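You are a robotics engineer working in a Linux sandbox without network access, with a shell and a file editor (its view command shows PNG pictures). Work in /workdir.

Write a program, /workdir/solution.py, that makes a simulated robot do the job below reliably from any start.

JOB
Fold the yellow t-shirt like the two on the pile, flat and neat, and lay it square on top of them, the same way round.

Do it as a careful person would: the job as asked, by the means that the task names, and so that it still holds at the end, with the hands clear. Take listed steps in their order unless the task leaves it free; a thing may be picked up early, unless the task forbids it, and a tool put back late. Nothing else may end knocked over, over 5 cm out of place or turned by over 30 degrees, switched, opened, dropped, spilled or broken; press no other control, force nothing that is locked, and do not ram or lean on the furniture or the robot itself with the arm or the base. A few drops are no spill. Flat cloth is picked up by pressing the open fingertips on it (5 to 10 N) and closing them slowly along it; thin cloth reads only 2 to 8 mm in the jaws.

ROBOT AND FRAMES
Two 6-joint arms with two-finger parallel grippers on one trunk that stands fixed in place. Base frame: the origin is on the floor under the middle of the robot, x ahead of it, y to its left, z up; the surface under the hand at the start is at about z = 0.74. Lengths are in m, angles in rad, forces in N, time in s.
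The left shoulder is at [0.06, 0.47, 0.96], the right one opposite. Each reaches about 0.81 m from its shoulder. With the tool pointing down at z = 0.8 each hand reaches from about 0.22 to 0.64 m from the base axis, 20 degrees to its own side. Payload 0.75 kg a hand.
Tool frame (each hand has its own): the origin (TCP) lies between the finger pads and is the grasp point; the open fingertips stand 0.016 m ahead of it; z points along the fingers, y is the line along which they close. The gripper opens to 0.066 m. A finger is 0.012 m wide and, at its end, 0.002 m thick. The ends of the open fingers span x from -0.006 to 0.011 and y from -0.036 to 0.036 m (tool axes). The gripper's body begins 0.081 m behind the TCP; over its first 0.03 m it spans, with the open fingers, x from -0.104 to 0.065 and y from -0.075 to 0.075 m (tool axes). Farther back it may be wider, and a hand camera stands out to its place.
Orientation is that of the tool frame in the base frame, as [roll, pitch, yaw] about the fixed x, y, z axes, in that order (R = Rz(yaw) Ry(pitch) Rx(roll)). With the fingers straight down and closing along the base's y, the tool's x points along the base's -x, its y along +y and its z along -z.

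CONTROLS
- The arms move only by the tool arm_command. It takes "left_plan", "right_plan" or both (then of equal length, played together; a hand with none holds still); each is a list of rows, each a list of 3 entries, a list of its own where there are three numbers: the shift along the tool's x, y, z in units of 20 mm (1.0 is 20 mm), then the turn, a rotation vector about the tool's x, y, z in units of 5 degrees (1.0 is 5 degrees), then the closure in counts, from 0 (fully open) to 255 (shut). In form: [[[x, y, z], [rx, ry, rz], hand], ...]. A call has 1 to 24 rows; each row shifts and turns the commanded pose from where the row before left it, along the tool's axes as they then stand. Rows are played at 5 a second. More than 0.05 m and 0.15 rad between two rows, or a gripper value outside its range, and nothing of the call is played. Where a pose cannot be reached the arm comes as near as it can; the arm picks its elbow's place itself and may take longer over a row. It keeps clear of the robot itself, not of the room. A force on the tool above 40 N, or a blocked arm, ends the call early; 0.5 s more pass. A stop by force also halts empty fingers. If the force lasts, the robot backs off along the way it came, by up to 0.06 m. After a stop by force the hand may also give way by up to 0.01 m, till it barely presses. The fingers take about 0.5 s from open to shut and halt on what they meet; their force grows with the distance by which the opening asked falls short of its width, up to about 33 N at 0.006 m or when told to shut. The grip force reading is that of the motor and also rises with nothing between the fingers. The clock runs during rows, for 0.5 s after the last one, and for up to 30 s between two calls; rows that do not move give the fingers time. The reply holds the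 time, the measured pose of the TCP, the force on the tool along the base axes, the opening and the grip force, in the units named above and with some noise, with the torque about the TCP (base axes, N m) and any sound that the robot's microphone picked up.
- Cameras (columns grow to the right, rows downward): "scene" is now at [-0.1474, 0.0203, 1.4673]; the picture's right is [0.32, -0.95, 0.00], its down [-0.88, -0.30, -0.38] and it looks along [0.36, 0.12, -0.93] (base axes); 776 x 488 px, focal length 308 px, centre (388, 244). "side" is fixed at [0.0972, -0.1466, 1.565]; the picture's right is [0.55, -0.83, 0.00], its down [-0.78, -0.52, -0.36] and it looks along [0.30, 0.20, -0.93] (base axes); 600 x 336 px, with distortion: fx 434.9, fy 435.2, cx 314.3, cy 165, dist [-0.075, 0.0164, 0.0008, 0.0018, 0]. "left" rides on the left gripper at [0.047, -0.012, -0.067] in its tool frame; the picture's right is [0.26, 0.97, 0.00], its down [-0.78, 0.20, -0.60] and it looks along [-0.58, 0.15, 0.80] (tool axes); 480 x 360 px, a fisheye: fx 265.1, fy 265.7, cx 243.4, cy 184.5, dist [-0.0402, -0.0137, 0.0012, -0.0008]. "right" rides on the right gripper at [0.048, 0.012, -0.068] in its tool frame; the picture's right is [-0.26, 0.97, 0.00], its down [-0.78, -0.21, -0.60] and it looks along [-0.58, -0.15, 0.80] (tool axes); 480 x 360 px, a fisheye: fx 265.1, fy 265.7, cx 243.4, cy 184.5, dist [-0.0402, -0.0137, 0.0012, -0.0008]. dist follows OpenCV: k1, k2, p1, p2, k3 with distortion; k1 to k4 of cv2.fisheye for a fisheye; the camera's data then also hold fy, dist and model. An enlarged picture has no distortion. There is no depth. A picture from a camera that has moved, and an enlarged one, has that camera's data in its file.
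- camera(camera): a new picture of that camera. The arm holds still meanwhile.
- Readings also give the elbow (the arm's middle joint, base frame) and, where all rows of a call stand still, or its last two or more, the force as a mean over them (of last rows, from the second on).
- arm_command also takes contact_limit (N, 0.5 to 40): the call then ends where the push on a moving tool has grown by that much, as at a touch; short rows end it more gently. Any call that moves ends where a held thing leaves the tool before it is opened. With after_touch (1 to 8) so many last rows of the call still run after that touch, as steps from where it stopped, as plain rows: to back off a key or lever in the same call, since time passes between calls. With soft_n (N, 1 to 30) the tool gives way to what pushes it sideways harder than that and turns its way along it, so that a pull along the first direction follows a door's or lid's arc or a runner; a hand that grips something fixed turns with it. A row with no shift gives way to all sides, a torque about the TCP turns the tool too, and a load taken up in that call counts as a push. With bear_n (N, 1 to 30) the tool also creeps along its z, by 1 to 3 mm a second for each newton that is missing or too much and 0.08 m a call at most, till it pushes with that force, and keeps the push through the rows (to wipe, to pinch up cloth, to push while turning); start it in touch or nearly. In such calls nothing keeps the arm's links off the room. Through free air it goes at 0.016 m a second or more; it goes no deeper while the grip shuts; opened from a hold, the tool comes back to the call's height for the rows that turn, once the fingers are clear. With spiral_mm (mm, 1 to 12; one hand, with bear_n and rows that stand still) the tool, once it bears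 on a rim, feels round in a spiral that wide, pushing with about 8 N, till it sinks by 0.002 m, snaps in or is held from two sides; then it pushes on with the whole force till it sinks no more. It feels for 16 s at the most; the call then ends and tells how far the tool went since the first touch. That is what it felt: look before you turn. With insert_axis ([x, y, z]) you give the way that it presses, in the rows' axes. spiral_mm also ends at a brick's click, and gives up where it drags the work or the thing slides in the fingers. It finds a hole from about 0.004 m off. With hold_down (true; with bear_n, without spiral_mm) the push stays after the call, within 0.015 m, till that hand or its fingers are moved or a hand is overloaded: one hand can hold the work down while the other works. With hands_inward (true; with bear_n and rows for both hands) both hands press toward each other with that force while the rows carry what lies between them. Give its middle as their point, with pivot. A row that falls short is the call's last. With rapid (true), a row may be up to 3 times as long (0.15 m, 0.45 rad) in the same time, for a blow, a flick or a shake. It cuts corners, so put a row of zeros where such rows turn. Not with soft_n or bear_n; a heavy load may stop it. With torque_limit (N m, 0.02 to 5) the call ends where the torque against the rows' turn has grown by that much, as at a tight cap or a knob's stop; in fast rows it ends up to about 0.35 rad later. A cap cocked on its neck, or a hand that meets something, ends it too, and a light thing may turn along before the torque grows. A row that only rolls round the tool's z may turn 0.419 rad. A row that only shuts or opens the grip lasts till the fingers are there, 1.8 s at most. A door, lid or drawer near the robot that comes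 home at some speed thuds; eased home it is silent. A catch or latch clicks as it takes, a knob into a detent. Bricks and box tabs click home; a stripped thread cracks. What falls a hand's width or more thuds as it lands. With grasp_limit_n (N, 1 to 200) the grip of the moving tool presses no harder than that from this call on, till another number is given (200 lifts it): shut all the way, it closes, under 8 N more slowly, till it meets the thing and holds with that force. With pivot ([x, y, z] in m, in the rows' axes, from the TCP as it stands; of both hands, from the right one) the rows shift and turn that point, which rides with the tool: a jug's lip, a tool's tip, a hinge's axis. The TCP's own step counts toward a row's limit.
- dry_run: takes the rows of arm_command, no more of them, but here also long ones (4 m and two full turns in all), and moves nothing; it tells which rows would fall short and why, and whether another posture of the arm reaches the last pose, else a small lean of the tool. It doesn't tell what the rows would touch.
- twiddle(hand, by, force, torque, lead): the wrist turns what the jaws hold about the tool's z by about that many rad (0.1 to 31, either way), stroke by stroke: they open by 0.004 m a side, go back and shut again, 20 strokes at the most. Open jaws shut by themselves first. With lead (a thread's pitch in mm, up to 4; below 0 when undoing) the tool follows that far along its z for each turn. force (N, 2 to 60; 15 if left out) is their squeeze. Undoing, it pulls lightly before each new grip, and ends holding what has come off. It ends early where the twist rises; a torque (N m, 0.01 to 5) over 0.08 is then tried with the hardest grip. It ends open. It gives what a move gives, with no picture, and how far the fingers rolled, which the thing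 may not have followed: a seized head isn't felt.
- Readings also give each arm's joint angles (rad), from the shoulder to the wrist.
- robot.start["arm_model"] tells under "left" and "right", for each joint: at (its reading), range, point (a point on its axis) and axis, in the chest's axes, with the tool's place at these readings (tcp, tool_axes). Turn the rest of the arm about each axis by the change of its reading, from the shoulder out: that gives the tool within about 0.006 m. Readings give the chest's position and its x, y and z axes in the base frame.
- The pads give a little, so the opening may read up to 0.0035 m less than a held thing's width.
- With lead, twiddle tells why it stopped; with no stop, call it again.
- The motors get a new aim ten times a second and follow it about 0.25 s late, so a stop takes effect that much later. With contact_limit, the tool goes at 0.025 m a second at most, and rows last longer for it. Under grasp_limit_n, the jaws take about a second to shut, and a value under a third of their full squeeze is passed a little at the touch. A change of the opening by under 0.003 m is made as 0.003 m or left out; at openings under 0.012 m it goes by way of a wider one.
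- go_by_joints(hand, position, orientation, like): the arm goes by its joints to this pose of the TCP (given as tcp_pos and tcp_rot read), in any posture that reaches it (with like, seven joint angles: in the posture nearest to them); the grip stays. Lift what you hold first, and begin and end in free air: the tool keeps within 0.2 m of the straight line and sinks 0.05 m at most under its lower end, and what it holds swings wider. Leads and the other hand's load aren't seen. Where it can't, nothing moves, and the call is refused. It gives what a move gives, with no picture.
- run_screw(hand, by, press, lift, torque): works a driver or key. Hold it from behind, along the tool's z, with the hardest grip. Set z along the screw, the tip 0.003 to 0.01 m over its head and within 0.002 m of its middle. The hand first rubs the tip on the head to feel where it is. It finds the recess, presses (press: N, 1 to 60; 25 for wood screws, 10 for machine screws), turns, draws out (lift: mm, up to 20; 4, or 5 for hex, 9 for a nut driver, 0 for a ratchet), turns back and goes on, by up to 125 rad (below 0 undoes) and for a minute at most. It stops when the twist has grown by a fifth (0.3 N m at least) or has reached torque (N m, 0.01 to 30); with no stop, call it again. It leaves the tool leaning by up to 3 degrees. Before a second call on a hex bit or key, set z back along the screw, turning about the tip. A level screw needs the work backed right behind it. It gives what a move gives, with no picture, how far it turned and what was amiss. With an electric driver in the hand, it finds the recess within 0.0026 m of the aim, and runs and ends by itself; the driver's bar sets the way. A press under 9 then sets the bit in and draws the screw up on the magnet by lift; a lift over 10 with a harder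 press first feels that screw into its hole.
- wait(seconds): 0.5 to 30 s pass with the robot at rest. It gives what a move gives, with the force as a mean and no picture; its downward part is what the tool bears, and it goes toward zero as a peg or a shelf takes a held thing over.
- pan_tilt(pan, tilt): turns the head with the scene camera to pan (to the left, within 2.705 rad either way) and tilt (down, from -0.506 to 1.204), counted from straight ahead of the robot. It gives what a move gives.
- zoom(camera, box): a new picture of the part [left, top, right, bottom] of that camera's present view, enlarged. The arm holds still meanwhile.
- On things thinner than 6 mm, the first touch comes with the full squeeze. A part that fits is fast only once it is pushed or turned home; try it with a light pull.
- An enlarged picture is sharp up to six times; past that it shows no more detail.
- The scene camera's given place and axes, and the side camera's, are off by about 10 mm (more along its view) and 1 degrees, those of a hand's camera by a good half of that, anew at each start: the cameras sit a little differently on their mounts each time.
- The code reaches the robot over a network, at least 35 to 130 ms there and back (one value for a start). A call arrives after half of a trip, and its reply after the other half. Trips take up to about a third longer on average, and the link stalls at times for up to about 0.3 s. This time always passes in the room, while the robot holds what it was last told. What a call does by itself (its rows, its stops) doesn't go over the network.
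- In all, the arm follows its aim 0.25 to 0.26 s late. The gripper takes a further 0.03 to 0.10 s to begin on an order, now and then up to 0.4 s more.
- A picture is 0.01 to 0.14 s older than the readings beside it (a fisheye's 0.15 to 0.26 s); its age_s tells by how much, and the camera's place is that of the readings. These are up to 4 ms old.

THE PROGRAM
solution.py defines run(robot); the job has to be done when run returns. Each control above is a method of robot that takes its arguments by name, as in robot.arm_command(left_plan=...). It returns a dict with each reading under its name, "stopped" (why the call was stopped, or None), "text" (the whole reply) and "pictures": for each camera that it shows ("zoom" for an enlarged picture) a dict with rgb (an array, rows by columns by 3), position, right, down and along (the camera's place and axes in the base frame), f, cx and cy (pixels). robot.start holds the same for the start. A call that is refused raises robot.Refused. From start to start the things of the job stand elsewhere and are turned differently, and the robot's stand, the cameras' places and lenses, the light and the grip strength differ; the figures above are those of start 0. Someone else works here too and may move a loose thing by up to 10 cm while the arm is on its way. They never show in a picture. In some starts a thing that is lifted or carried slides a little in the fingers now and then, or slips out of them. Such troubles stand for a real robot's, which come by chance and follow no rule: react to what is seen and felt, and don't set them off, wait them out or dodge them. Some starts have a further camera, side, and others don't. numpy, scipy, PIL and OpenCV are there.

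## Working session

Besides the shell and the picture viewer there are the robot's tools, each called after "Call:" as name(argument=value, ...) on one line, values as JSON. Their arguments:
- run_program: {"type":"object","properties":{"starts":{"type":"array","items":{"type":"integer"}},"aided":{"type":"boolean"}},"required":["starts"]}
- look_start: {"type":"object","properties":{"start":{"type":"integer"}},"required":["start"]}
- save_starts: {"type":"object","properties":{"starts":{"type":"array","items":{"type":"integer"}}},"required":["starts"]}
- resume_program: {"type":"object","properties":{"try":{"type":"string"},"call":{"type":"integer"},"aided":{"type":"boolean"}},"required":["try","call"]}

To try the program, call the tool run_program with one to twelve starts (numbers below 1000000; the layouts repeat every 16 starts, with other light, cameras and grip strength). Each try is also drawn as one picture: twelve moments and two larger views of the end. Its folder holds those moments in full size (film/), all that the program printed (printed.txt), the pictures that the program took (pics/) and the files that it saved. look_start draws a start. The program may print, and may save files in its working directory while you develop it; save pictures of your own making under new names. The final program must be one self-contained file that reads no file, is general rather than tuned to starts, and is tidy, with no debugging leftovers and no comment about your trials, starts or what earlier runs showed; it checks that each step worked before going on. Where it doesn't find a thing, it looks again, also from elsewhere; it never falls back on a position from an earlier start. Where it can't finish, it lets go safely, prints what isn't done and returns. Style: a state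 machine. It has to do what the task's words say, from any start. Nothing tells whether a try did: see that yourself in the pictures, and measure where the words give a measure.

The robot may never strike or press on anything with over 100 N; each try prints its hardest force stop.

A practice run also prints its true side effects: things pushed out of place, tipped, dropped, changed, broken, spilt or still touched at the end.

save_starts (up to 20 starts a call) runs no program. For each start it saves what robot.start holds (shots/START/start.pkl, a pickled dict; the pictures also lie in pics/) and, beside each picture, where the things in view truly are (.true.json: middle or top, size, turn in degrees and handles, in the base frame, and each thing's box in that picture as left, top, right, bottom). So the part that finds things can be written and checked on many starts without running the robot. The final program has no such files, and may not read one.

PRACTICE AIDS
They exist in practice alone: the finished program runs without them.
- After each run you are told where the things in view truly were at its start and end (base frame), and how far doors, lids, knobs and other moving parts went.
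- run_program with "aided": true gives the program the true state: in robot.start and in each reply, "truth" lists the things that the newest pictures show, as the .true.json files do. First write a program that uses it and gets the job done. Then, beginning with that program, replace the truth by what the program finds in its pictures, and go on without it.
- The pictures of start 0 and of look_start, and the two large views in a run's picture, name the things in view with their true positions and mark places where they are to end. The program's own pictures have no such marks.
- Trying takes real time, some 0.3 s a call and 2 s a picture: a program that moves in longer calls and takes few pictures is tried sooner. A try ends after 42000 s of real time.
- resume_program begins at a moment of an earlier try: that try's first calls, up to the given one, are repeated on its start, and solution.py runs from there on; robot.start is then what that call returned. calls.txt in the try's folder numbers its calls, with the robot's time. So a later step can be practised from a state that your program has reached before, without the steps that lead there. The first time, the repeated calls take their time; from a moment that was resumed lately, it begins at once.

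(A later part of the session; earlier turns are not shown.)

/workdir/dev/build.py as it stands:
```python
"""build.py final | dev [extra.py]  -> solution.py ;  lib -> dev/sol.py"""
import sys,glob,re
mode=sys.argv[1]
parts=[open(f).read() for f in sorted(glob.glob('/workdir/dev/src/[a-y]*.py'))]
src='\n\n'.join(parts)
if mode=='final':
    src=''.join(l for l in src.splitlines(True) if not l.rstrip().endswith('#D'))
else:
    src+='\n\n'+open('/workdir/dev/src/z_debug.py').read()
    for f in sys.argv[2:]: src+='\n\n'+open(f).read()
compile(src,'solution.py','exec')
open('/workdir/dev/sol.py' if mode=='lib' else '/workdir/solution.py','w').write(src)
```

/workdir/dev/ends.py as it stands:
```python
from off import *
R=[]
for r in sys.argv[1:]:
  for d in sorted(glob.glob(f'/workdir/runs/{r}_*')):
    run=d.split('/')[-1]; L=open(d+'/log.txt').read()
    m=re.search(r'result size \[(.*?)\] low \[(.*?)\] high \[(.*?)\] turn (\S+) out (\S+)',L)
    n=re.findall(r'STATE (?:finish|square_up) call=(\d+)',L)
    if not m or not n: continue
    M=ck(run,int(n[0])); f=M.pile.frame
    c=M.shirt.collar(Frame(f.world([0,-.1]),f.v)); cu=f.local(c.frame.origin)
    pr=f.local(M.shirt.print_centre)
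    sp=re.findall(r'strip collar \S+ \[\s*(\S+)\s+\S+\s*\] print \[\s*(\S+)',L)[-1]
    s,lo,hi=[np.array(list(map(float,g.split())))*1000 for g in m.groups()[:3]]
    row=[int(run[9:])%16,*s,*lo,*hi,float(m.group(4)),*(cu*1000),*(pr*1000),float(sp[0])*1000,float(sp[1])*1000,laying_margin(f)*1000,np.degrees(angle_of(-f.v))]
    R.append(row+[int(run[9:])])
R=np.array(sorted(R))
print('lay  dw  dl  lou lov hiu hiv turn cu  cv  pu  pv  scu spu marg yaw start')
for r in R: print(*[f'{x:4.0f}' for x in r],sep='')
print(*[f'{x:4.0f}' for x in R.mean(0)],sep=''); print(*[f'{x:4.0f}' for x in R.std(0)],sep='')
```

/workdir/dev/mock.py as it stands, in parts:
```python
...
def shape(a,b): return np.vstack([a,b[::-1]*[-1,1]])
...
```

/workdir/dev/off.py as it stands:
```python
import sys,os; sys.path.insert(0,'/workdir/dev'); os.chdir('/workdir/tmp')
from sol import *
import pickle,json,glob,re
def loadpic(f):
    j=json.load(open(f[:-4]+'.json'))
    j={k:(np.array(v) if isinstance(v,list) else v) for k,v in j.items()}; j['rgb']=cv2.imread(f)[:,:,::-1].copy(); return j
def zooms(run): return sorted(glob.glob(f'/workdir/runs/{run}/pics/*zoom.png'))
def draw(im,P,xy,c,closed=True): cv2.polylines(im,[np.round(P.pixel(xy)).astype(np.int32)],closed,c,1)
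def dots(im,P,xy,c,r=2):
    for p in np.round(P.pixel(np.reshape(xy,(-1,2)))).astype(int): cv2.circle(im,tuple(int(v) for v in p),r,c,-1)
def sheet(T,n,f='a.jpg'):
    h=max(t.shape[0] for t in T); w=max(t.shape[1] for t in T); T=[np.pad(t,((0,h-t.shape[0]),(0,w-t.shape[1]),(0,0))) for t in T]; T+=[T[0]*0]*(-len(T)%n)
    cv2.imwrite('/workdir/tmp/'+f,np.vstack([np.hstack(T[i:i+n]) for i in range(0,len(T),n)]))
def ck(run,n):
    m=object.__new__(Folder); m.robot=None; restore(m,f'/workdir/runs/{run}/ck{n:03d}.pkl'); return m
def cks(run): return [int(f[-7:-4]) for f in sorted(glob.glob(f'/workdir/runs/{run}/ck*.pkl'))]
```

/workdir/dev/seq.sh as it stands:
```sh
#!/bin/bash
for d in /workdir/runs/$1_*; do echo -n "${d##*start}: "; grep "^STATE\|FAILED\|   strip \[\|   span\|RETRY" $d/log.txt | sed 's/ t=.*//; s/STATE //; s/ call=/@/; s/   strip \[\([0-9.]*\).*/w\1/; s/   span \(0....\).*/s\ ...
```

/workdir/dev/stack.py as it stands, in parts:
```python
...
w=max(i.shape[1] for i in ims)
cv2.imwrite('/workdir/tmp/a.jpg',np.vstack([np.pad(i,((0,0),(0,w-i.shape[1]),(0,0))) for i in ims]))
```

Call:
run_program(starts=[212,213,214,215,216,217,219,220,221,222,223,225])

```text
start 212: the program ran to its end; ended at 189 s after 130 calls; force stops 0; side effects: none; picture: runs/076_start212/film.png
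truly, at the start (base frame, m): yellow t-shirt middle [0.391, -0.001, 0.763], its own corners (two of the hem, then the upper outer ends) [[0.3, -0.007, 0.742], [0.36, -0.076, 0.755], [0.432, -0.097, 0.752], [0.372, 0.105, 0.741]], the middle of its top edge [0.491, -0.052, 0.755], 24% lying open; folded blue t-shirt middle [0.399, -0.245, 0.77], turned -92.0 degrees; folded red t-shirt middle [0.404, -0.24, 0.75], turned -95.0 degrees
truly, at the end (base frame, m): yellow t-shirt middle [0.394, -0.246, 0.795], its own corners (two of the hem, then the upper outer ends) [[0.472, -0.207, 0.791], [0.461, -0.263, 0.796], [0.431, -0.199, 0.807], [0.447, -0.259, 0.795]], the middle of its top edge [0.491, -0.256, 0.783], 28% lying open; folded blue t-shirt middle [0.399, -0.245, 0.77], turned -92.0 degrees; folded red t-shirt middle [0.404, -0.24, 0.75], turned -95.0 degrees
The shirt lies folded on the pile.

start 213: the program ran to its end; ended at 206 s after 142 calls; force stops 0; side effects: none; picture: runs/076_start213/film.png
truly, at the start (base frame, m): yellow t-shirt middle [0.442, 0.005, 0.763], its own corners (two of the hem, then the upper outer ends) [[0.364, -0.043, 0.742], [0.45, -0.075, 0.755], [0.523, -0.06, 0.751], [0.375, 0.089, 0.741]], the middle of its top edge [0.554, 0.009, 0.755], 24% lying open; folded blue t-shirt middle [0.397, -0.277, 0.77], turned -92.0 degrees; folded red t-shirt middle [0.403, -0.272, 0.75], turned -94.0 degrees
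truly, at the end (base frame, m): yellow t-shirt middle [0.398, -0.282, 0.795], its own corners (two of the hem, then the upper outer ends) [[0.471, -0.184, 0.787], [0.47, -0.334, 0.787], [0.46, -0.254, 0.782], [0.423, -0.306, 0.793]], the middle of its top edge [0.5, -0.265, 0.782], 30% lying open; folded blue t-shirt middle [0.403, -0.283, 0.77], turned -89.0 degrees; folded red t-shirt middle [0.41, -0.282, 0.75], turned -89.0 degrees
The shirt lies folded on the pile.

start 214: the program ran to its end; ended at 182 s after 124 calls; force stops 0; side effects: none; picture: runs/076_start214/film.png
truly, at the start (base frame, m): yellow t-shirt middle [0.414, 0.078, 0.763], its own corners (two of the hem, then the upper outer ends) [[0.341, 0.023, 0.742], [0.429, -0.001, 0.755], [0.501, 0.02, 0.751], [0.341, 0.156, 0.741]], the middle of its top edge [0.526, 0.091, 0.755], 24% lying open; folded blue t-shirt middle [0.403, -0.187, 0.77], turned -103.0 degrees; folded red t-shirt middle [0.407, -0.183, 0.75], turned -106.0 degrees
truly, at the end (base frame, m): yellow t-shirt middle [0.39, -0.188, 0.794], its own corners (two of the hem, then the upper outer ends) [[0.474, -0.193, 0.789], [0.445, -0.237, 0.795], [0.456, -0.175, 0.797], [0.425, -0.216, 0.789]], the middle of its top edge [0.489, -0.193, 0.783], 29% lying open; folded blue t-shirt middle [0.403, -0.187, 0.77], turned -103.0 degrees
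The shirt lies folded on the pile.

start 215: the program ran to its end; ended at 208 s after 147 calls; force stops 2, the hardest at 53 N; side effects: none; picture: runs/076_start215/film.png
truly, at the start (base frame, m): yellow t-shirt middle [0.396, -0.179, 0.763], its own corners (two of the hem, then the upper outer ends) [[0.31, -0.211, 0.742], [0.388, -0.259, 0.755], [0.463, -0.259, 0.752], [0.348, -0.083, 0.741]], the middle of its top edge [0.507, -0.198, 0.755], 24% lying open; folded blue t-shirt middle [0.415, -0.45, 0.77], turned -96.0 degrees; folded red t-shirt middle [0.42, -0.445, 0.75], turned -99.0 degrees
truly, at the end (base frame, m): yellow t-shirt middle [0.547, 0.022, 0.757], its own corners (two of the hem, then the upper outer ends) [[0.466, -0.027, 0.742], [0.521, -0.207, 0.749], [0.514, -0.012, 0.741], [0.484, 0.191, 0.777]], the middle of its top edge [0.537, 0.153, 0.783], 30% lying open; folded blue t-shirt middle [0.415, -0.45, 0.77], turned -96.0 degrees; folded red t-shirt middle [0.42, -0.445, 0.75], turned -99.0 degrees
spread failed: stopped in row 1 (right hand): the held thing left the tool; the commanded pose is now the measured one

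start 216: the program ran to its end; ended at 183 s after 131 calls; force stops 1, the hardest at 40 N; side effects: none; picture: runs/076_start216/film.png
truly, at the start (base frame, m): yellow t-shirt middle [0.36, 0.118, 0.763], its own corners (two of the hem, then the upper outer ends) [[0.277, 0.079, 0.742], [0.359, 0.038, 0.755], [0.434, 0.045, 0.752], [0.302, 0.209, 0.741]], the middle of its top edge [0.472, 0.11, 0.755], 24% lying open; folded blue t-shirt middle [0.418, -0.145, 0.77], turned -108.0 degrees; folded red t-shirt middle [0.422, -0.142, 0.75], turned -111.0 degrees
truly, at the end (base frame, m): yellow t-shirt middle [0.42, -0.14, 0.798], its own corners (two of the hem, then the upper outer ends) [[0.484, -0.084, 0.787], [0.478, -0.219, 0.784], [0.475, -0.127, 0.807], [0.435, -0.16, 0.794]], the middle of its top edge [0.511, -0.155, 0.782], 27% lying open
The shirt lies folded on the pile.

start 217: the program ran to its end; ended at 195 s after 137 calls; force stops 0; side effects: none; picture: runs/076_start217/film.png
truly, at the start (base frame, m): yellow t-shirt middle [0.379, -0.071, 0.763], its own corners (two of the hem, then the upper outer ends) [[0.293, -0.102, 0.742], [0.37, -0.151, 0.755], [0.445, -0.151, 0.752], [0.331, 0.025, 0.741]], the middle of its top edge [0.49, -0.091, 0.755], 24% lying open; folded blue t-shirt middle [0.375, -0.293, 0.77], turned -79.0 degrees; folded red t-shirt middle [0.379, -0.283, 0.75], turned -81.0 degrees
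truly, at the end (base frame, m): yellow t-shirt middle [0.366, -0.28, 0.795], its own corners (two of the hem, then the upper outer ends) [[0.43, -0.258, 0.797], [0.465, -0.3, 0.792], [0.392, -0.222, 0.811], [0.385, -0.271, 0.787]], the middle of its top edge [0.461, -0.247, 0.782], 27% lying open; folded blue t-shirt middle [0.375, -0.293, 0.77], turned -79.0 degrees; folded red t-shirt middle [0.379, -0.283, 0.75], turned -81.0 degrees
The shirt lies folded on the pile.

start 219: the program ran to its end; ended at 139 s after 100 calls; force stops 0; side effects: none; picture: runs/076_start219/film.png
truly, at the start (base frame, m): yellow t-shirt middle [0.419, 0.001, 0.763], its own corners (two of the hem, then the upper outer ends) [[0.33, 0.018, 0.742], [0.371, -0.064, 0.755], [0.435, -0.102, 0.752], [0.428, 0.108, 0.741]], the middle of its top edge [0.504, -0.073, 0.755], 24% lying open; folded blue t-shirt middle [0.34, -0.284, 0.77], turned -104.0 degrees; folded red t-shirt middle [0.344, -0.281, 0.75], turned -106.0 degrees
truly, at the end (base frame, m): yellow t-shirt middle [0.336, -0.288, 0.797], its own corners (two of the hem, then the upper outer ends) [[0.409, -0.295, 0.785], [0.376, -0.321, 0.791], [0.385, -0.277, 0.807], [0.369, -0.321, 0.797]], the middle of its top edge [0.434, -0.307, 0.782], 29% lying open; folded blue t-shirt middle [0.346, -0.288, 0.77], turned -103.0 degrees; folded red t-shirt middle [0.349, -0.292, 0.75], turned -105.0 degrees
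The shirt lies folded on the pile.

start 220: the program ran to its end; ended at 256 s after 171 calls; force stops 3, the hardest at 50 N; side effects: none; picture: runs/076_start220/film.png
truly, at the start (base frame, m): yellow t-shirt middle [0.398, 0.009, 0.763], its own corners (two of the hem, then the upper outer ends) [[0.308, 0.024, 0.742], [0.352, -0.057, 0.755], [0.418, -0.093, 0.752], [0.403, 0.117, 0.741]], the middle of its top edge [0.486, -0.062, 0.755], 24% lying open; folded blue t-shirt middle [0.447, -0.284, 0.77], turned -83.0 degrees; folded red t-shirt middle [0.452, -0.275, 0.75], turned -85.0 degrees
truly, at the end (base frame, m): yellow t-shirt middle [0.33, 0.144, 0.755], its own corners (two of the hem, then the upper outer ends) [[0.43, 0.199, 0.742], [0.525, 0.076, 0.761], [0.31, 0.033, 0.741], [0.277, 0.273, 0.741]], the middle of its top edge [0.296, 0.12, 0.743], 54% lying open; folded blue t-shirt middle [0.447, -0.284, 0.77], turned -83.0 degrees; folded red t-shirt middle [0.452, -0.275, 0.75], turned -85.0 degrees
hang_by_ends failed: the shirt lies out of reach

start 221: the program ran to its end; ended at 285 s after 179 calls; force stops 0; side effects: none; picture: runs/076_start221/film.png
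truly, at the start (base frame, m): yellow t-shirt middle [0.327, 0.021, 0.763], its own corners (two of the hem, then the upper outer ends) [[0.236, 0.013, 0.742], [0.298, -0.055, 0.755], [0.37, -0.074, 0.752], [0.305, 0.126, 0.741]], the middle of its top edge [0.429, -0.027, 0.755], 24% lying open; folded blue t-shirt middle [0.348, -0.272, 0.77], turned -72.0 degrees; folded red t-shirt middle [0.351, -0.261, 0.75], turned -75.0 degrees
truly, at the end (base frame, m): yellow t-shirt middle [0.344, -0.278, 0.791], its own corners (two of the hem, then the upper outer ends) [[0.407, -0.189, 0.785], [0.422, -0.298, 0.787], [0.443, -0.338, 0.774], [0.392, -0.266, 0.79]], the middle of its top edge [0.427, -0.215, 0.782], 33% lying open; folded blue t-shirt middle [0.348, -0.272, 0.77], turned -72.0 degrees; folded red t-shirt middle [0.351, -0.261, 0.75], turned -75.0 degrees

start 222: the program ran to its end; ended at 208 s after 137 calls; force stops 0; side effects: none; picture: runs/076_start222/film.png
truly, at the start (base frame, m): yellow t-shirt middle [0.432, -0.044, 0.763], its own corners (two of the hem, then the upper outer ends) [[0.341, -0.05, 0.742], [0.401, -0.119, 0.755], [0.471, -0.138, 0.753], [0.413, 0.062, 0.741]], the middle of its top edge [0.532, -0.094, 0.755], 23% lying open; folded blue t-shirt middle [0.449, -0.237, 0.77], turned -83.0 degrees; folded red t-shirt middle [0.455, -0.228, 0.75], turned -85.0 degrees
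truly, at the end (base frame, m): yellow t-shirt middle [0.441, -0.23, 0.796], its own corners (two of the hem, then the upper outer ends) [[0.525, -0.168, 0.788], [0.517, -0.253, 0.797], [0.479, -0.186, 0.805], [0.473, -0.245, 0.804]], the middle of its top edge [0.538, -0.217, 0.782], 27% lying open; folded blue t-shirt middle [0.449, -0.237, 0.77], turned -83.0 degrees; folded red t-shirt middle [0.455, -0.228, 0.75], turned -85.0 degrees
The shirt lies folded on the pile.

start 223: the program ran to its end; ended at 122 s after 87 calls; force stops 0; side effects: none; picture: runs/076_start223/film.png
truly, at the start (base frame, m): yellow t-shirt middle [0.399, 0.097, 0.763], its own corners (two of the hem, then the upper outer ends) [[0.309, 0.112, 0.742], [0.353, 0.031, 0.755], [0.419, -0.005, 0.752], [0.404, 0.205, 0.741]], the middle of its top edge [0.487, 0.027, 0.755], 24% lying open; folded blue t-shirt middle [0.439, -0.136, 0.77], turned -84.0 degrees; folded red t-shirt middle [0.444, -0.128, 0.75], turned -86.0 degrees
truly, at the end (base frame, m): yellow t-shirt middle [0.42, -0.151, 0.794], its own corners (two of the hem, then the upper outer ends) [[0.479, -0.041, 0.791], [0.497, -0.186, 0.786], [0.468, -0.117, 0.803], [0.469, -0.175, 0.788]], the middle of its top edge [0.52, -0.13, 0.782], 29% lying open
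The shirt lies folded on the pile.

start 225: the program ran to its end; ended at 247 s after 164 calls; force stops 0; side effects: none; picture: runs/076_start225/film.png
truly, at the start (base frame, m): yellow t-shirt middle [0.421, -0.038, 0.763], its own corners (two of the hem, then the upper outer ends) [[0.33, -0.032, 0.742], [0.38, -0.108, 0.755], [0.449, -0.139, 0.752], [0.416, 0.069, 0.741]], the middle of its top edge [0.514, -0.102, 0.755], 23% lying open; folded blue t-shirt middle [0.505, -0.319, 0.77], turned -74.0 degrees; folded red t-shirt middle [0.509, -0.309, 0.75], turned -77.0 degrees
truly, at the end (base frame, m): yellow t-shirt middle [0.389, 0.022, 0.756], its own corners (two of the hem, then the upper outer ends) [[0.344, -0.097, 0.777], [0.358, -0.127, 0.744], [0.297, 0.02, 0.741], [0.381, 0.149, 0.741]], the middle of its top edge [0.449, 0.121, 0.741], 39% lying open; folded blue t-shirt middle [0.505, -0.319, 0.77], turned -74.0 degrees; folded red t-shirt middle [0.509, -0.309, 0.75], turned -77.0 degrees
hang_by_hem failed: the shirt lies out of reach
```

```bash
cd /workdir; dev/seq.sh 076; cd dev; python3 build.py lib x_par.py; python3 ends.py 076; grep -H "bumps\|taper\|  strip \[" ../runs/076*/log.txt | sed 's/.*start//; s/.log.txt://' | awk '/strip/{printf "\n%s w %s %s",$1,$3,$4} /bumps/{printf " bump %s off %s",$3,$6} /taper/{printf " taper %s",$3}'
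```

```text
212: assess@8 open_heap@12 spread@18 s0.387 lay_open@26 assess@28 hang_by_ends@32 spread@38 s0.388 lay_open@42 assess@44 hang_by_crease@48 stretch_crease@54 s0.345 check_strip@65 w0.16 hang_by_edge@69 unfold_side@75 check_side@79 hang_by_crease@83 stretch_crease@89 s0.337 check_strip@99 w0.162 take_strip@103 lay_on_pile@109 flatten@119 check_pile@126 
213: assess@8 open_heap@12 spread@18 s0.387 lay_open@26 assess@28 hang_by_crease@32 stretch_crease@38 s0.349 check_strip@49 w0.162 hang_by_edge@53 R['right'] unfold_side@65 check_side@69 hang_by_crease@73 stretch_crease@79 s0.345 check_strip@90 w0.161 fetch_pile@94 check_strip@97 w0.161 take_strip@101 R['left'] lay_on_pile@113 flatten@123 check_pile@132 return_pile@135 
214: assess@8 open_heap@12 spread@18 s0.386 lay_open@26 assess@28 hang_by_crease@32 stretch_crease@38 s0.346 check_strip@49 w0.16 hang_by_edge@53 unfold_side@59 check_side@63 hang_by_crease@67 stretch_crease@73 s0.338 check_strip@83 w0.165 take_strip@87 R['left'] lay_on_pile@99 flatten@109 check_pile@118 
215: assess@8 open_heap@12 spread@19 s0.386 lay_open@27 assess@29 hang_by_crease@33 R['right'] stretch_crease@45 s0.321 check_strip@54 w0.165 hang_by_edge@58 unfold_side@64 check_side@68 assess@72 hang_by_ends@76 spread@82 !stopped in row 1 (right hand):! recover@85 assess@92 open_heap@96 spread@102 s0.380 lay_open@108 assess@110 open_heap@114 spread@120 s0.388 lay_open@124 assess@126 open_heap@130 spread@137 s0.387 lay_open@141 assess@143 open_heap@147 
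216: assess@8 open_heap@12 spread@19 s0.388 lay_open@27 assess@29 hang_by_crease@33 R['left'] stretch_crease@45 s0.345 check_strip@56 w0.151 hang_by_edge@60 unfold_side@67 check_side@71 hang_by_crease@75 stretch_crease@81 s0.352 check_strip@92 w0.159 take_strip@96 R['right'] lay_on_pile@108 flatten@118 check_pile@125 
217: assess@8 open_heap@12 draw_off_pile@12 assess@20 open_heap@24 spread@30 s0.386 lay_open@38 assess@40 hang_by_crease@44 stretch_crease@50 s0.338 check_strip@60 w0.163 hang_by_edge@64 unfold_side@70 check_side@74 hang_by_crease@78 stretch_crease@84 s0.335 check_strip@94 w0.162 take_strip@98 R['left'] lay_on_pile@116 flatten@126 check_pile@133 
219: assess@8 open_heap@12 spread@18 s0.386 lay_open@26 assess@28 hang_by_crease@32 stretch_crease@38 s0.336 check_strip@48 w0.157 fetch_pile@52 check_strip@55 w0.158 take_strip@59 R['left'] lay_on_pile@71 flatten@81 check_pile@88 return_pile@93 
220: assess@8 open_heap@12 spread@18 s0.386 lay_open@26 assess@28 hang_by_crease@32 R['right'] stretch_crease@56 s0.348 check_strip@67 w0.166 hang_by_edge@71 unfold_side@77 check_side@81 assess@85 hang_by_ends@89 !the shirt lies out of reach ! draw_in@89 recover@95 assess@102 open_heap@106 R['right'] spread@117 s0.384 lay_open@123 assess@125 hang_by_ends@129 R['right'] spread@152 s0.212 s0.215 recover@162 assess@167 hang_by_hem@171 
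221: assess@8 open_heap@12 spread@18 s0.387 lay_open@26 assess@28 hang_by_crease@32 stretch_crease@38 s0.350 check_strip@49 w0.176 hang_by_edge@53 unfold_side@59 check_side@63 hang_by_crease@67 R['right'] stretch_crease@91 s0.324 check_strip@100 w0.183 hang_by_edge@104 unfold_side@110 check_side@114 hang_by_crease@118 stretch_crease@124 s0.347 check_strip@135 w0.184 take_strip@139 R['right'] lay_on_pile@162 flatten@172 check_pile@179 
222: assess@8 open_heap@12 draw_off_pile@12 assess@20 open_heap@24 spread@30 s0.385 lay_open@38 assess@40 hang_by_crease@44 stretch_crease@50 s0.333 check_strip@60 w0.152 hang_by_edge@64 unfold_side@70 check_side@74 hang_by_crease@78 stretch_crease@84 s0.338 check_strip@94 w0.159 take_strip@98 R['left', 'right'] R['right'] lay_on_pile@116 flatten@126 check_pile@133 
223: assess@8 open_heap@12 spread@18 s0.387 lay_open@26 assess@28 hang_by_crease@32 stretch_crease@38 s0.336 check_strip@48 w0.165 take_strip@52 R['left'] lay_on_pile@64 flatten@74 check_pile@83 
225: assess@8 open_heap@12 spread@18 s0.386 lay_open@26 assess@28 hang_by_crease@32 stretch_crease@38 s0.337 check_strip@48 w0.172 hang_by_edge@52 R['left'] unfold_side@68 check_side@72 assess@76 hang_by_hem@80 !the shirt lies out of reach ! draw_in@80 R['left'] recover@105 assess@112 hang_by_ends@116 R['left'] spread@133 s0.306 s0.307 s0.306 recover@155 assess@160 open_heap@164 
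lay  dw  dl  lou lov hiu hiv turn cu  cv  pu  pv  scu spu marg yaw start
   4   2   6   1  -1   3   5   1   5-100  11 -14   7   1  17  -2 212
   5  16  13 -12  -6   4   7   7 -21-101  -3 -16  -0  -4  50  10 213
   6   9  10  -7   3   3  13   4 -15 -90 -11  -5  -1  -9  36 -13 214
   8   7  -4  -8   4  -1  -0  -6 -24 -98 -13 -22 -17 -13  40 -18 216
   9  -4  12 -13  -9 -17   3   1 -35-100 -11 -11  -4  -4  13  12 217
  11   3   6  -1   2   2   8  -2  -5 -98  -3 -17  -4  -8  42  -8 219
  14  -6   9  -4  -3 -10   7  -2 -10-100 -10 -11  -4  -8  10   8 222
  15  14  16 -17  -8  -2   8   9 -11-100  -4 -19  -1   0  95  10 223
   9   5   8  -8  -2  -2   6   2 -15 -98  -6 -14  -3  -6  38  -0 217
   4   7   6   6   5   7   4   5  12   3   7   5   6   4  26  11   4

212 w [0.16 0.375] bump 0.001 off 0.007 taper 0.006
212 w [0.162 0.375] bump 0.002 off 0.007 taper 0.009
213 w [0.162 0.382] bump 0.006 off 0.001 taper 0.009
213 w [0.161 0.377] bump 0.002 off 0.002 taper 0.005
213 w [0.161 0.377] bump 0.002 off 0.002 taper 0.005
214 w [0.16 0.374] bump 0.005 off 0.006 taper 0.013
214 w [0.165 0.376] bump 0.004 off 0.003 taper 0.009
215 w [0.165 0.373] bump 0.001 off 0.003 taper 0.025
216 w [0.151 0.378] bump 0.004 off 0.002 taper 0.017
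216 w [0.159 0.382] bump 0.004 off 0.007 taper 0.016
217 w [0.163 0.375] bump 0.002 off 0.007 taper 0.007
217 w [0.162 0.373] bump 0.003 off 0.002 taper 0.007
219 w [0.157 0.373] bump 0.003 off 0.002 taper 0.003
219 w [0.158 0.373] bump 0.003 off 0.002 taper 0.003
220 w [0.166 0.408] bump 0.030 off 0.009 taper 0.027
221 w [0.176 0.386] bump 0.044 off 0.036 taper 0.041
221 w [0.183 0.388] bump 0.002 off 0.016 taper 0.016
221 w [0.184 0.382] bump 0.008 off 0.021 taper 0.033
222 w [0.152 0.371] bump 0.019 off 0.011 taper 0.021
222 w [0.159 0.374] bump 0.004 off 0.002 taper 0.005
223 w [0.165 0.366] bump 0.010 off 0.006 taper 0.018
225 w [0.172 0.385] bump 0.002 off 0.015 taper 0.019
```

```bash
cd /workdir; cat > dev/vs.py <<'E'
"""vs.py cols size RUN_startN:i,j,k ... -> tmp/a.jpg (from the vNN jpgs)"""
import cv2,numpy as np,glob,sys
n,S=int(sys.argv[1]),int(sys.argv[2]); T=[]
for a in sys.argv[3:]:
    r,ix=a.split(':'); fs=sorted(glob.glob(f'/workdir/runs/{r}/v[0-9]*.jpg'))
    sel=[f for f in fs if ix=='all' or any(k in f.split('/')[-1] for k in ix.split(',') if not k.isdigit()) or str(int(f.split('/')[-1][1:3])) in ix.split(',')]
    for f in sel:
        im=cv2.imread(f); k=S/max(im.shape); im=cv2.resize(im,None,fx=k,fy=k,interpolation=cv2.INTER_AREA)[:S,:S]; im=np.pad(im,((0,S-im.shape[0]),(0,S-im.shape[1]),(0,0)))
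        cv2.putText(im,r[:4]+r[9:]+' '+f.split('/')[-1][1:-4],(3,14),0,.45,(255,0,0),1); T.append(im)
T+=[T[0]*0]*(-len(T)%n)
cv2.imwrite('/workdir/tmp/a.jpg',np.vstack([np.hstack(T[i:i+n]) for i in range(0,len(T),n)]))
E
python3 dev/vs.py 6 330 076_start215:2,3,4 076_start220:2,3,4 076_start225:2,3,4 076_start221:2,3,4,5,6,7 076_start222:3,4,5 076_start213:2,3,4 076_start214:2,3,4; grep -H "   side" runs/076*/log.txt | cut -c1-200
```

```text
runs/076_start212/log.txt:   side [88. 88. 87. 87. 87. 86. 86. 85. 85. 84. 83. 82. 81.] collar 0.009495097481003504 [-0.007  0.003] area 0.08906484333312696
runs/076_start213/log.txt:   side [69. 71. 73. 74. 74. 76. 77. 77. 78. 79. 79. 79. 78.] collar 0.009370962173148801 [-0.005  0.012] area 0.08129921994600497
runs/076_start214/log.txt:   side [81. 80. 80. 80. 80. 79. 79. 79. 79. 78. 78. 77. 77.] collar 0.009629388822409605 [-0.003  0.003] area 0.08589765578408165
runs/076_start215/log.txt:   side [ 63.  67.  66.  72.  78.  88.  96. 102. 103.  99.  93.  86.  79.] collar 0.00947557207258831 [0.022 0.001] area 0.08366484484440069
runs/076_start216/log.txt:   side [71. 72. 72. 73. 73. 73. 73. 73. 72. 72. 71. 70. 69.] collar 0.008188746261914253 [0.001 0.012] area 0.07205078047001673
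runs/076_start217/log.txt:   side [85. 85. 85. 84. 84. 84. 84. 83. 83. 82. 82. 81. 81.] collar 0.006909320050671123 [-0.004  0.012] area 0.08255624964225491
runs/076_start220/log.txt:   side [67. 66. 67. 70. 76. 81. 85. 92. 94. 90. 79. 66. 65.] collar 0.0 [ 0.032 -0.024] area 0.05810000086724776
runs/076_start221/log.txt:   side [99. 99. 99. 98. 98. 98. 98. 99. 99. 99. 99. 99. 99.] collar 0.01117618807874761 [ 0.004 -0.005] area 0.09907968669189186
runs/076_start221/log.txt:   side [73. 73. 73. 73. 73. 72. 72. 72. 71. 71. 71. 71. 70.] collar 0.010087381060773937 [0.001 0.005] area 0.08155781129822154
runs/076_start222/log.txt:   side [63. 62. 62. 62. 62. 62. 62. 62. 61. 61. 61. 61. 61.] collar 0.009764451488332692 [0.015 0.003] area 0.07597578254370119
runs/076_start225/log.txt:   side [ 82.  88.  95. 101. 105. 107. 108. 109. 110. 110. 108. 106.  91.] collar 0.011111065897509235 [-0.033  0.013] area 0.08610078155458437
```

View /workdir/tmp/a.jpg

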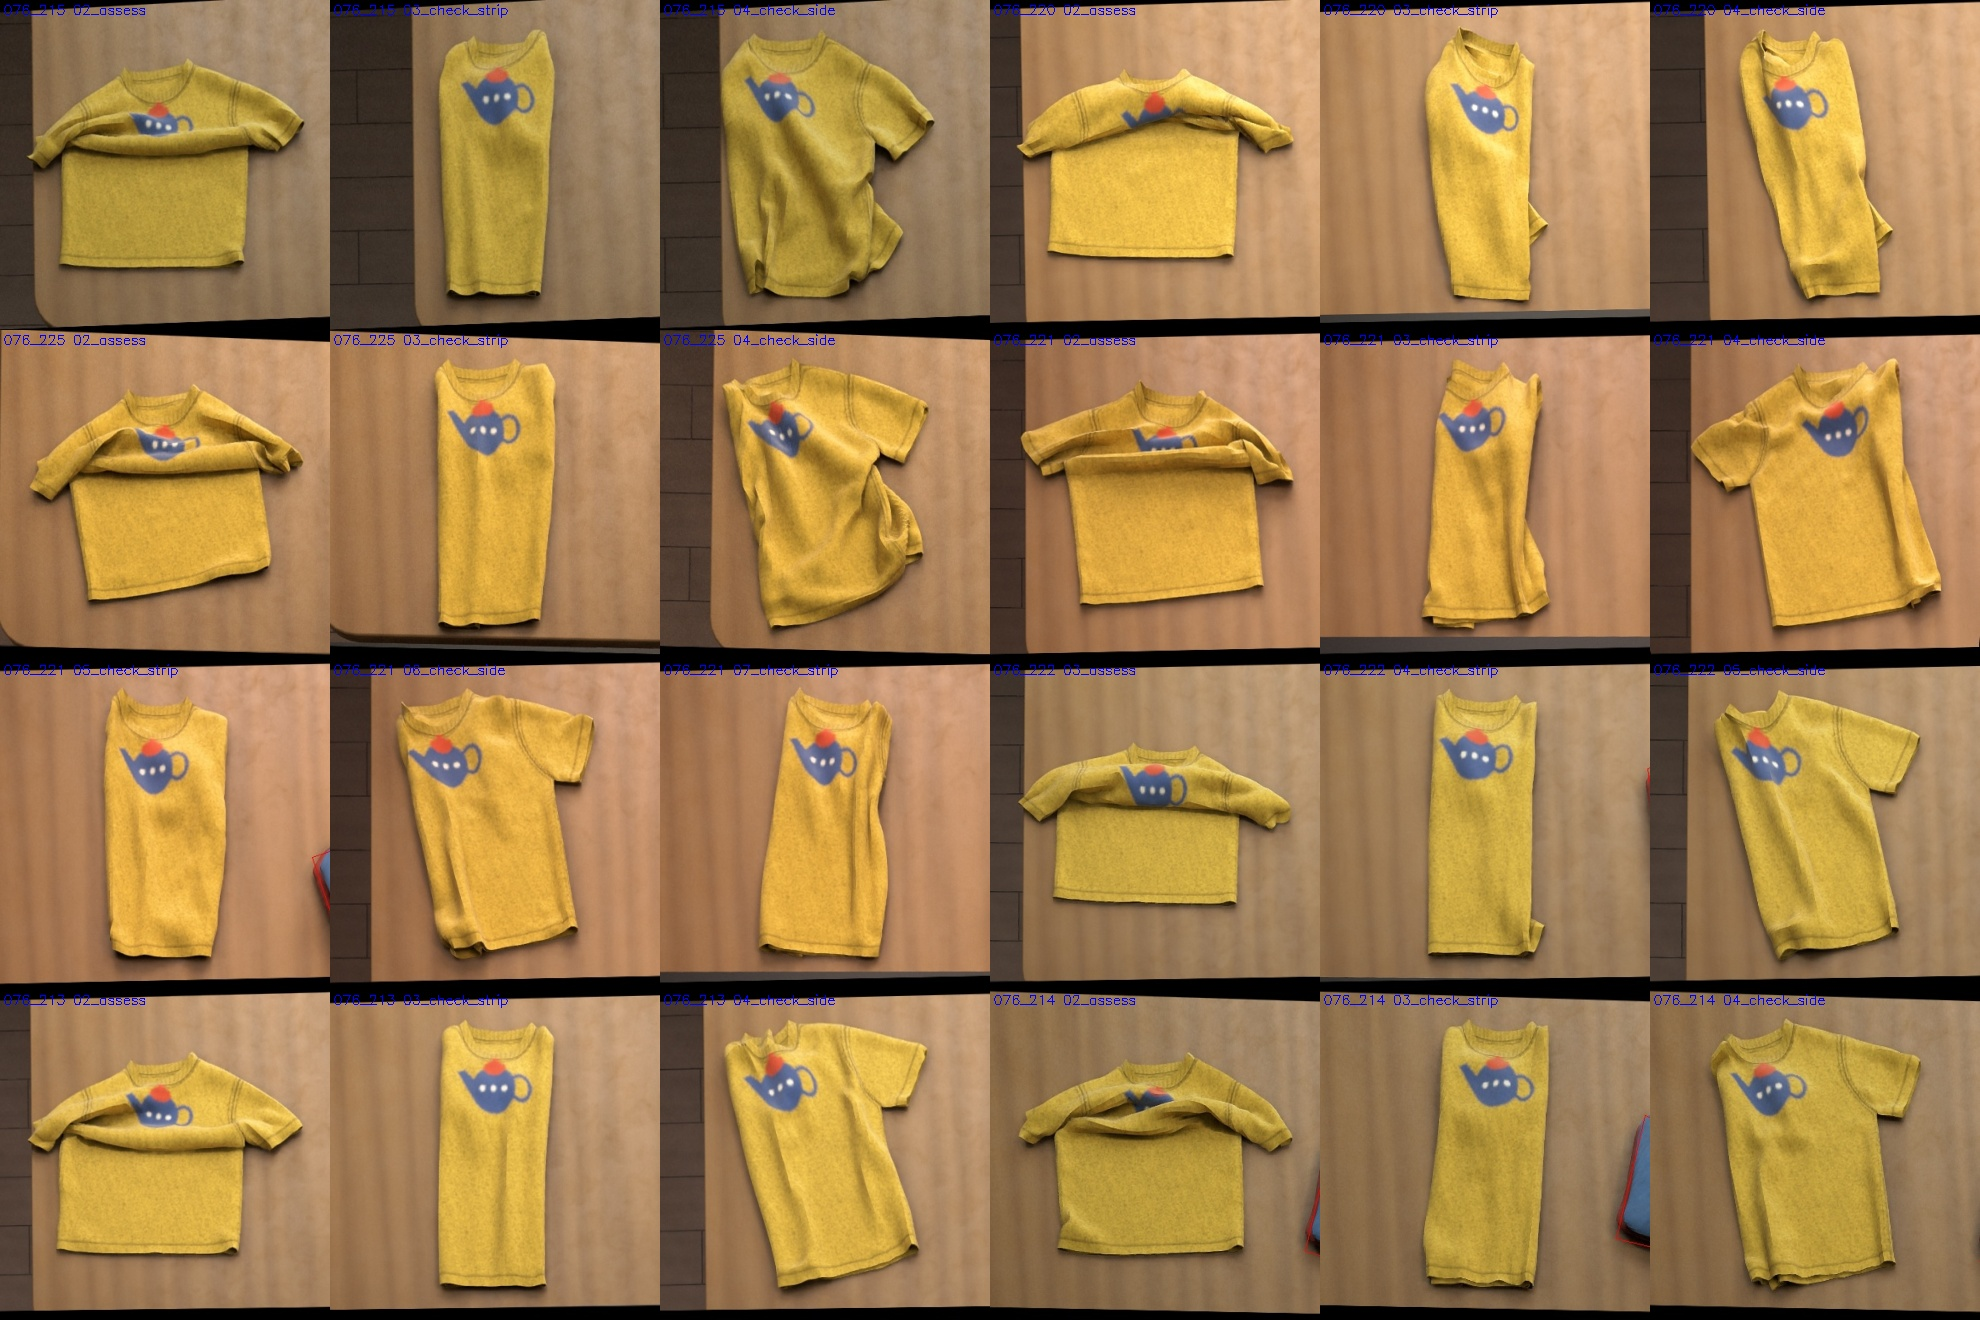

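```bash
cd /workdir; python3 dev/vs.py 6 330 076_start215:5,6,7,8,9,10,11,12,13,14,15,16 076_start220:5,6,7,8,9,10,11,12,13,14 076_start225:5,6,7,8,9,10,11,12,13,14;  for r in 215 225; do sed -n '/STATE hang_by_edge/,/STATE check_side/p' runs/076_start$r/log.txt | cut -c1-230; done;  sed -n '/STATE hang_by_edge/,/STATE check_side/p' runs/076_start214/log.txt | cut -c1-230
```

```text
STATE hang_by_edge call=58 t=78.2 real=1323
   option -1 left 0.66 0.16 [0.68 0.12] [-1.  0.]
   pinch left meet [0.632 0.128] place [0.632 0.128] cost 0.55 fingers [ 0.338 -0.452 -0.825] y [ 0.801  0.598 -0.   ] right meet [0.325 0.126] place [0.325 0.126] cost 0.11 fingers [ 0.128  0.368 -0.921] y [-0.945  0.328  0.   ]
  . t=82.9 real=1327 n=17 l:[0.628 0.127 0.786] lag[-3 -1  1] F[-9  4  3] o=41.8 r:[0.329 0.118 0.783] lag[ 5 -8 -2] F[ -8 -17   2] o=41.8
  . t=84.4 real=1354 n=3 l:[0.63  0.126 0.749] lag[-4 -3  2] F[-9  6  5] o=41.8 r:[0.327 0.126 0.75 ] lag[ 6 -5  3] F[ -8 -15   8] o=41.8
  . t=85.3 real=1386 n=1 l:[0.63  0.126 0.746] lag[-3 -3  4] F[-8  4  5] o=41.8 r:[0.329 0.128 0.75 ] lag[ 7 -3  8] F[ -6 -16  11] o=41.8
  . t=86.1 real=1412 n=1 l:[0.63  0.125 0.742] lag[-4 -4  4] F[-12   5   7] o=41.8 r:[0.33  0.132 0.75 ] lag[ 8  1 12] F[ -7 -16  13] o=41.8
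   roll left 0.6 T[0.15, 0.28, -0.15] right -0.8 T[0.03, 0.1, 0.09]
   depth left 0.0110 0.0110
   depth right 0.0110 0.0110
  . t=89.6 real=1552 n=9 l:[0.628 0.124 0.755] lag[ -6  -6 -15] F[15 -8 -8] o=4.8 r:[0.328 0.125 0.752] lag[  6  -6 -18] F[12 23 -6] o=2.0
STATE unfold_side call=64 t=89.6 real=1552
  . t=90.6 real=1586 n=2 l:[0.626 0.124 0.803] lag[ -7  -5 -17] F[13 -8 -7] o=4.8 r:[0.327 0.121 0.795] lag[  5 -10 -25] F[ 3  3 -6] o=2.0
  . t=93.6 real=1681 n=12 l:[ 0.623 -0.09   1.079] lag[-14 -10  -1] F[-18  14  -2] o=4.8 r:[ 0.313 -0.08   1.072] lag[ 6  0 -8] F[10 10  3] o=2.0
  . t=98.5 real=1798 n=21 l:[0.629 0.151 0.774] lag[ -8  -9 -11] F[12 -6 -4] o=4.8 r:[0.323 0.151 0.782] lag[16 -9 -3] F[ -8 -23   2] o=2.0
  . t=100.3 real=1826 n=6 l:[0.644 0.18  0.845] lag[ -7  -1 -20] F[ 2  0 -6] o=21.8 r:[0.297 0.177 0.84 ] lag[  5  -3 -25] F[ 4 11 -5] o=22.0
STATE check_side call=68 t=100.3 real=1826
STATE hang_by_edge call=52 t=69.5 real=1067
   option 1 right 1.37 0.33 [ 0.68 -0.07] [-0.985 -0.174]
   option -1 left 0.48 0.02 [0.67 0.22] [-0.985 -0.174]
   pinch left meet [0.6   0.113] place [0.6   0.113] cost 0.37 fingers [ 0.233 -0.312 -0.921] y [0.801 0.598 0.   ] right meet [0.286 0.109] place [0.286 0.109] cost 0.11 fingers [ 0.003  0.296 -0.955] y [-1.     0.009  0.   ]
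  . t=74.4 real=1070 n=17 l:[0.599 0.112 0.792] lag[ 0 -1  7] F[-5  3  3] o=42.1 r:[0.287 0.108 0.788] lag[ 2 -1  3] F[-3 -7  3] o=41.8
  . t=75.8 real=1090 n=3 l:[0.601 0.111 0.755] lag[ 1 -2  8] F[ 1 -1  4] o=42.1 r:[0.288 0.11  0.752] lag[4 0 5] F[-1 -3  4] o=41.8
  . t=76.6 real=1118 n=1 l:[0.601 0.11  0.753] lag[ 2 -3 11] F[-14   8   9] o=42.1 r:[0.289 0.111 0.75 ] lag[4 1 8] F[ -5 -11   9] o=42.1
  . t=77.5 real=1152 n=1 r:[0.289 0.112 0.75 ] lag[ 4  3 12] F[ -5 -11  13] o=42.1
   roll left 0.3 T[0.2, 0.26, -0.12] right -0.6 T[-0.38, 0.21, 0.11]
   depth left 0.0110 0.0126
   depth right 0.0110 0.0110
  . t=89.9 real=1565 n=9 l:[0.594 0.112 0.754] lag[ -5  -1 -16] F[ 18 -10  -7] o=0.0 r:[0.287 0.106 0.754] lag[  2  -4 -16] F[ 7 16 -7] o=2.2
   RETRY ['left']
  . t=93.4 real=1660 n=9 l:[0.601 0.114 0.753] lag[ 2  1 -3] F[ 4 -2  1] o=42.5
  . t=94.2 real=1680 n=1 l:[0.602 0.115 0.753] lag[ 2  2 -3] F[16 -8  0] o=42.5
  . t=95.5 real=1715 n=3 l:[0.602 0.111 0.753] lag[3 1 6] F[-8  6  6] o=42.5
  . t=96.3 real=1738 n=1 l:[0.604 0.11  0.753] lag[ 4  0 11] F[-7  4  8] o=42.5
   roll left -2.6 T[0.22, 0.24, -0.11]
   depth left 0.0110 0.0128
  . t=104.8 real=1962 n=9 l:[0.596 0.109 0.754] lag[ -4  -1 -16] F[ 17 -12  -7] o=0.0
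   RETRY ['left']
  . t=107.5 real=2029 n=9 l:[0.604 0.111 0.753] lag[ 4  1 -3] F[17 -8 -1] o=42.5
  . t=108.4 real=2049 n=1 l:[0.599 0.108 0.758] lag[-1 -2  2] F[-16   8   2] o=42.5
  . t=109.6 real=2075 n=3 l:[0.6   0.106 0.753] lag[ 0 -1  6] F[-14   8   5] o=42.5
  . t=110.4 real=2094 n=1 l:[0.601 0.105 0.753] lag[ 1 -2 11] F[-16   9   9] o=42.5
   roll left 2.9 T[0.17, 0.29, -0.12]
   depth left 0.0110 0.0122
  . t=113.6 real=2168 n=9 l:[0.593 0.105 0.753] lag[ -7  -2 -17] F[16 -9 -8] o=2.5
STATE unfold_side call=68 t=113.6 real=2168
  . t=114.6 real=2193 n=2 l:[0.593 0.106 0.8  ] lag[ -7  -1 -20] F[ 2 -3 -7] o=2.5 r:[0.286 0.103 0.801] lag[  2  -7 -19] F[ 2  2 -6] o=2.2
  . t=117.9 real=2276 n=13 l:[0.659 0.011 1.072] lag[-6 -5 -8] F[-11   7  -4] o=2.5 r:[ 0.341 -0.042  1.073] lag[ 6  0 -7] F[12 15  5] o=2.2
  . t=122.2 real=2353 n=18 l:[0.615 0.249 0.769] lag[ -8  -4 -16] F[17 -6 -7] o=2.5 r:[0.3   0.19  0.786] lag[ 7 -4  1] F[ -7 -19   2] o=2.2
  . t=124.1 real=2375 n=6 l:[0.627 0.275 0.845] lag[ -6   0 -20] F[ 7 -1 -5] o=21.6 r:[0.276 0.21  0.846] lag[  1  -2 -19] F[-1 -4 -3] o=22.0
STATE check_side call=72 t=124.1 real=2375
STATE hang_by_edge call=53 t=71.4 real=1122
   option 1 left 0.68 0.02 [0.7  0.18] [-0.94  -0.342]
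   option -1 left 0.64 0.02 [0.67 0.26] [-0.966 -0.259]
   pinch left meet [0.603 0.143] place [0.603 0.143] cost 0.37 fingers [ 0.121 -0.464 -0.878] y [0.968 0.252 0.   ] right meet [0.293 0.169] place [0.293 0.169] cost 0.26 fingers [ 0.039  0.563 -0.825] y [-0.998  0.07   0.   ]
  . t=76.5 real=1125 n=18 l:[0.601 0.145 0.787] lag[-2  2  2] F[-15   6   2] o=42.5 r:[0.293 0.166 0.786] lag[ 0 -3  1] F[ -6 -15   3] o=42.0
  . t=77.8 real=1147 n=3 l:[0.603 0.144 0.749] lag[-1  2  2] F[-16   8   6] o=42.5 r:[0.294 0.168 0.748] lag[ 2 -2  1] F[ -7 -16   6] o=42.0
  . t=78.6 real=1174 n=1 l:[0.605 0.143 0.748] lag[0 1 6] F[-14   7   7] o=42.5 r:[0.295 0.169 0.745] lag[ 2 -1  3] F[-5 -9  5] o=42.0
  . t=79.5 real=1202 n=1 l:[0.606 0.142 0.748] lag[ 1  0 10] F[-13   7  10] o=42.5 r:[0.295 0.17  0.742] lag[ 3 -1  4] F[ -6 -16   6] o=42.0
   roll left -0.0 T[0.16, 0.37, -0.16] right -0.2 T[-0.26, 0.09, 0.1]
   depth left 0.0110 0.0110
   depth right 0.0110 0.0110
  . t=82.7 real=1311 n=9 l:[0.599 0.141 0.755] lag[ -5  -1 -15] F[17 -8 -7] o=3.2 r:[0.298 0.165 0.754] lag[  6  -6 -16] F[10 18 -8] o=5.0
STATE unfold_side call=59 t=82.7 real=1311
  . t=83.8 real=1354 n=2 l:[0.597 0.142 0.8  ] lag[ -7   0 -20] F[ 0 -2 -7] o=3.2 r:[0.297 0.162 0.798] lag[  4  -8 -22] F[ 3  2 -7] o=5.0
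  . t=86.6 real=1427 n=11 l:[0.671 0.043 1.077] lag[-10 -13  -3] F[-18   8  -5] o=3.0 r:[ 0.371 -0.031  1.07 ] lag[ 10  -1 -10] F[14 11  2] o=4.7
  . t=90.8 real=1536 n=18 l:[0.611 0.282 0.774] lag[ -9  -6 -11] F[13 -3 -5] o=3.0 r:[0.31  0.199 0.791] lag[12 -3  6] F[4 3 3] o=4.7
  . t=92.7 real=1564 n=6 l:[0.622 0.309 0.849] lag[ -5  -2 -16] F[ 1 -1 -5] o=22.0 r:[0.279 0.215 0.839] lag[  0  -3 -26] F[ 1  1 -6] o=21.7
STATE check_side call=63 t=92.7 real=1564
```

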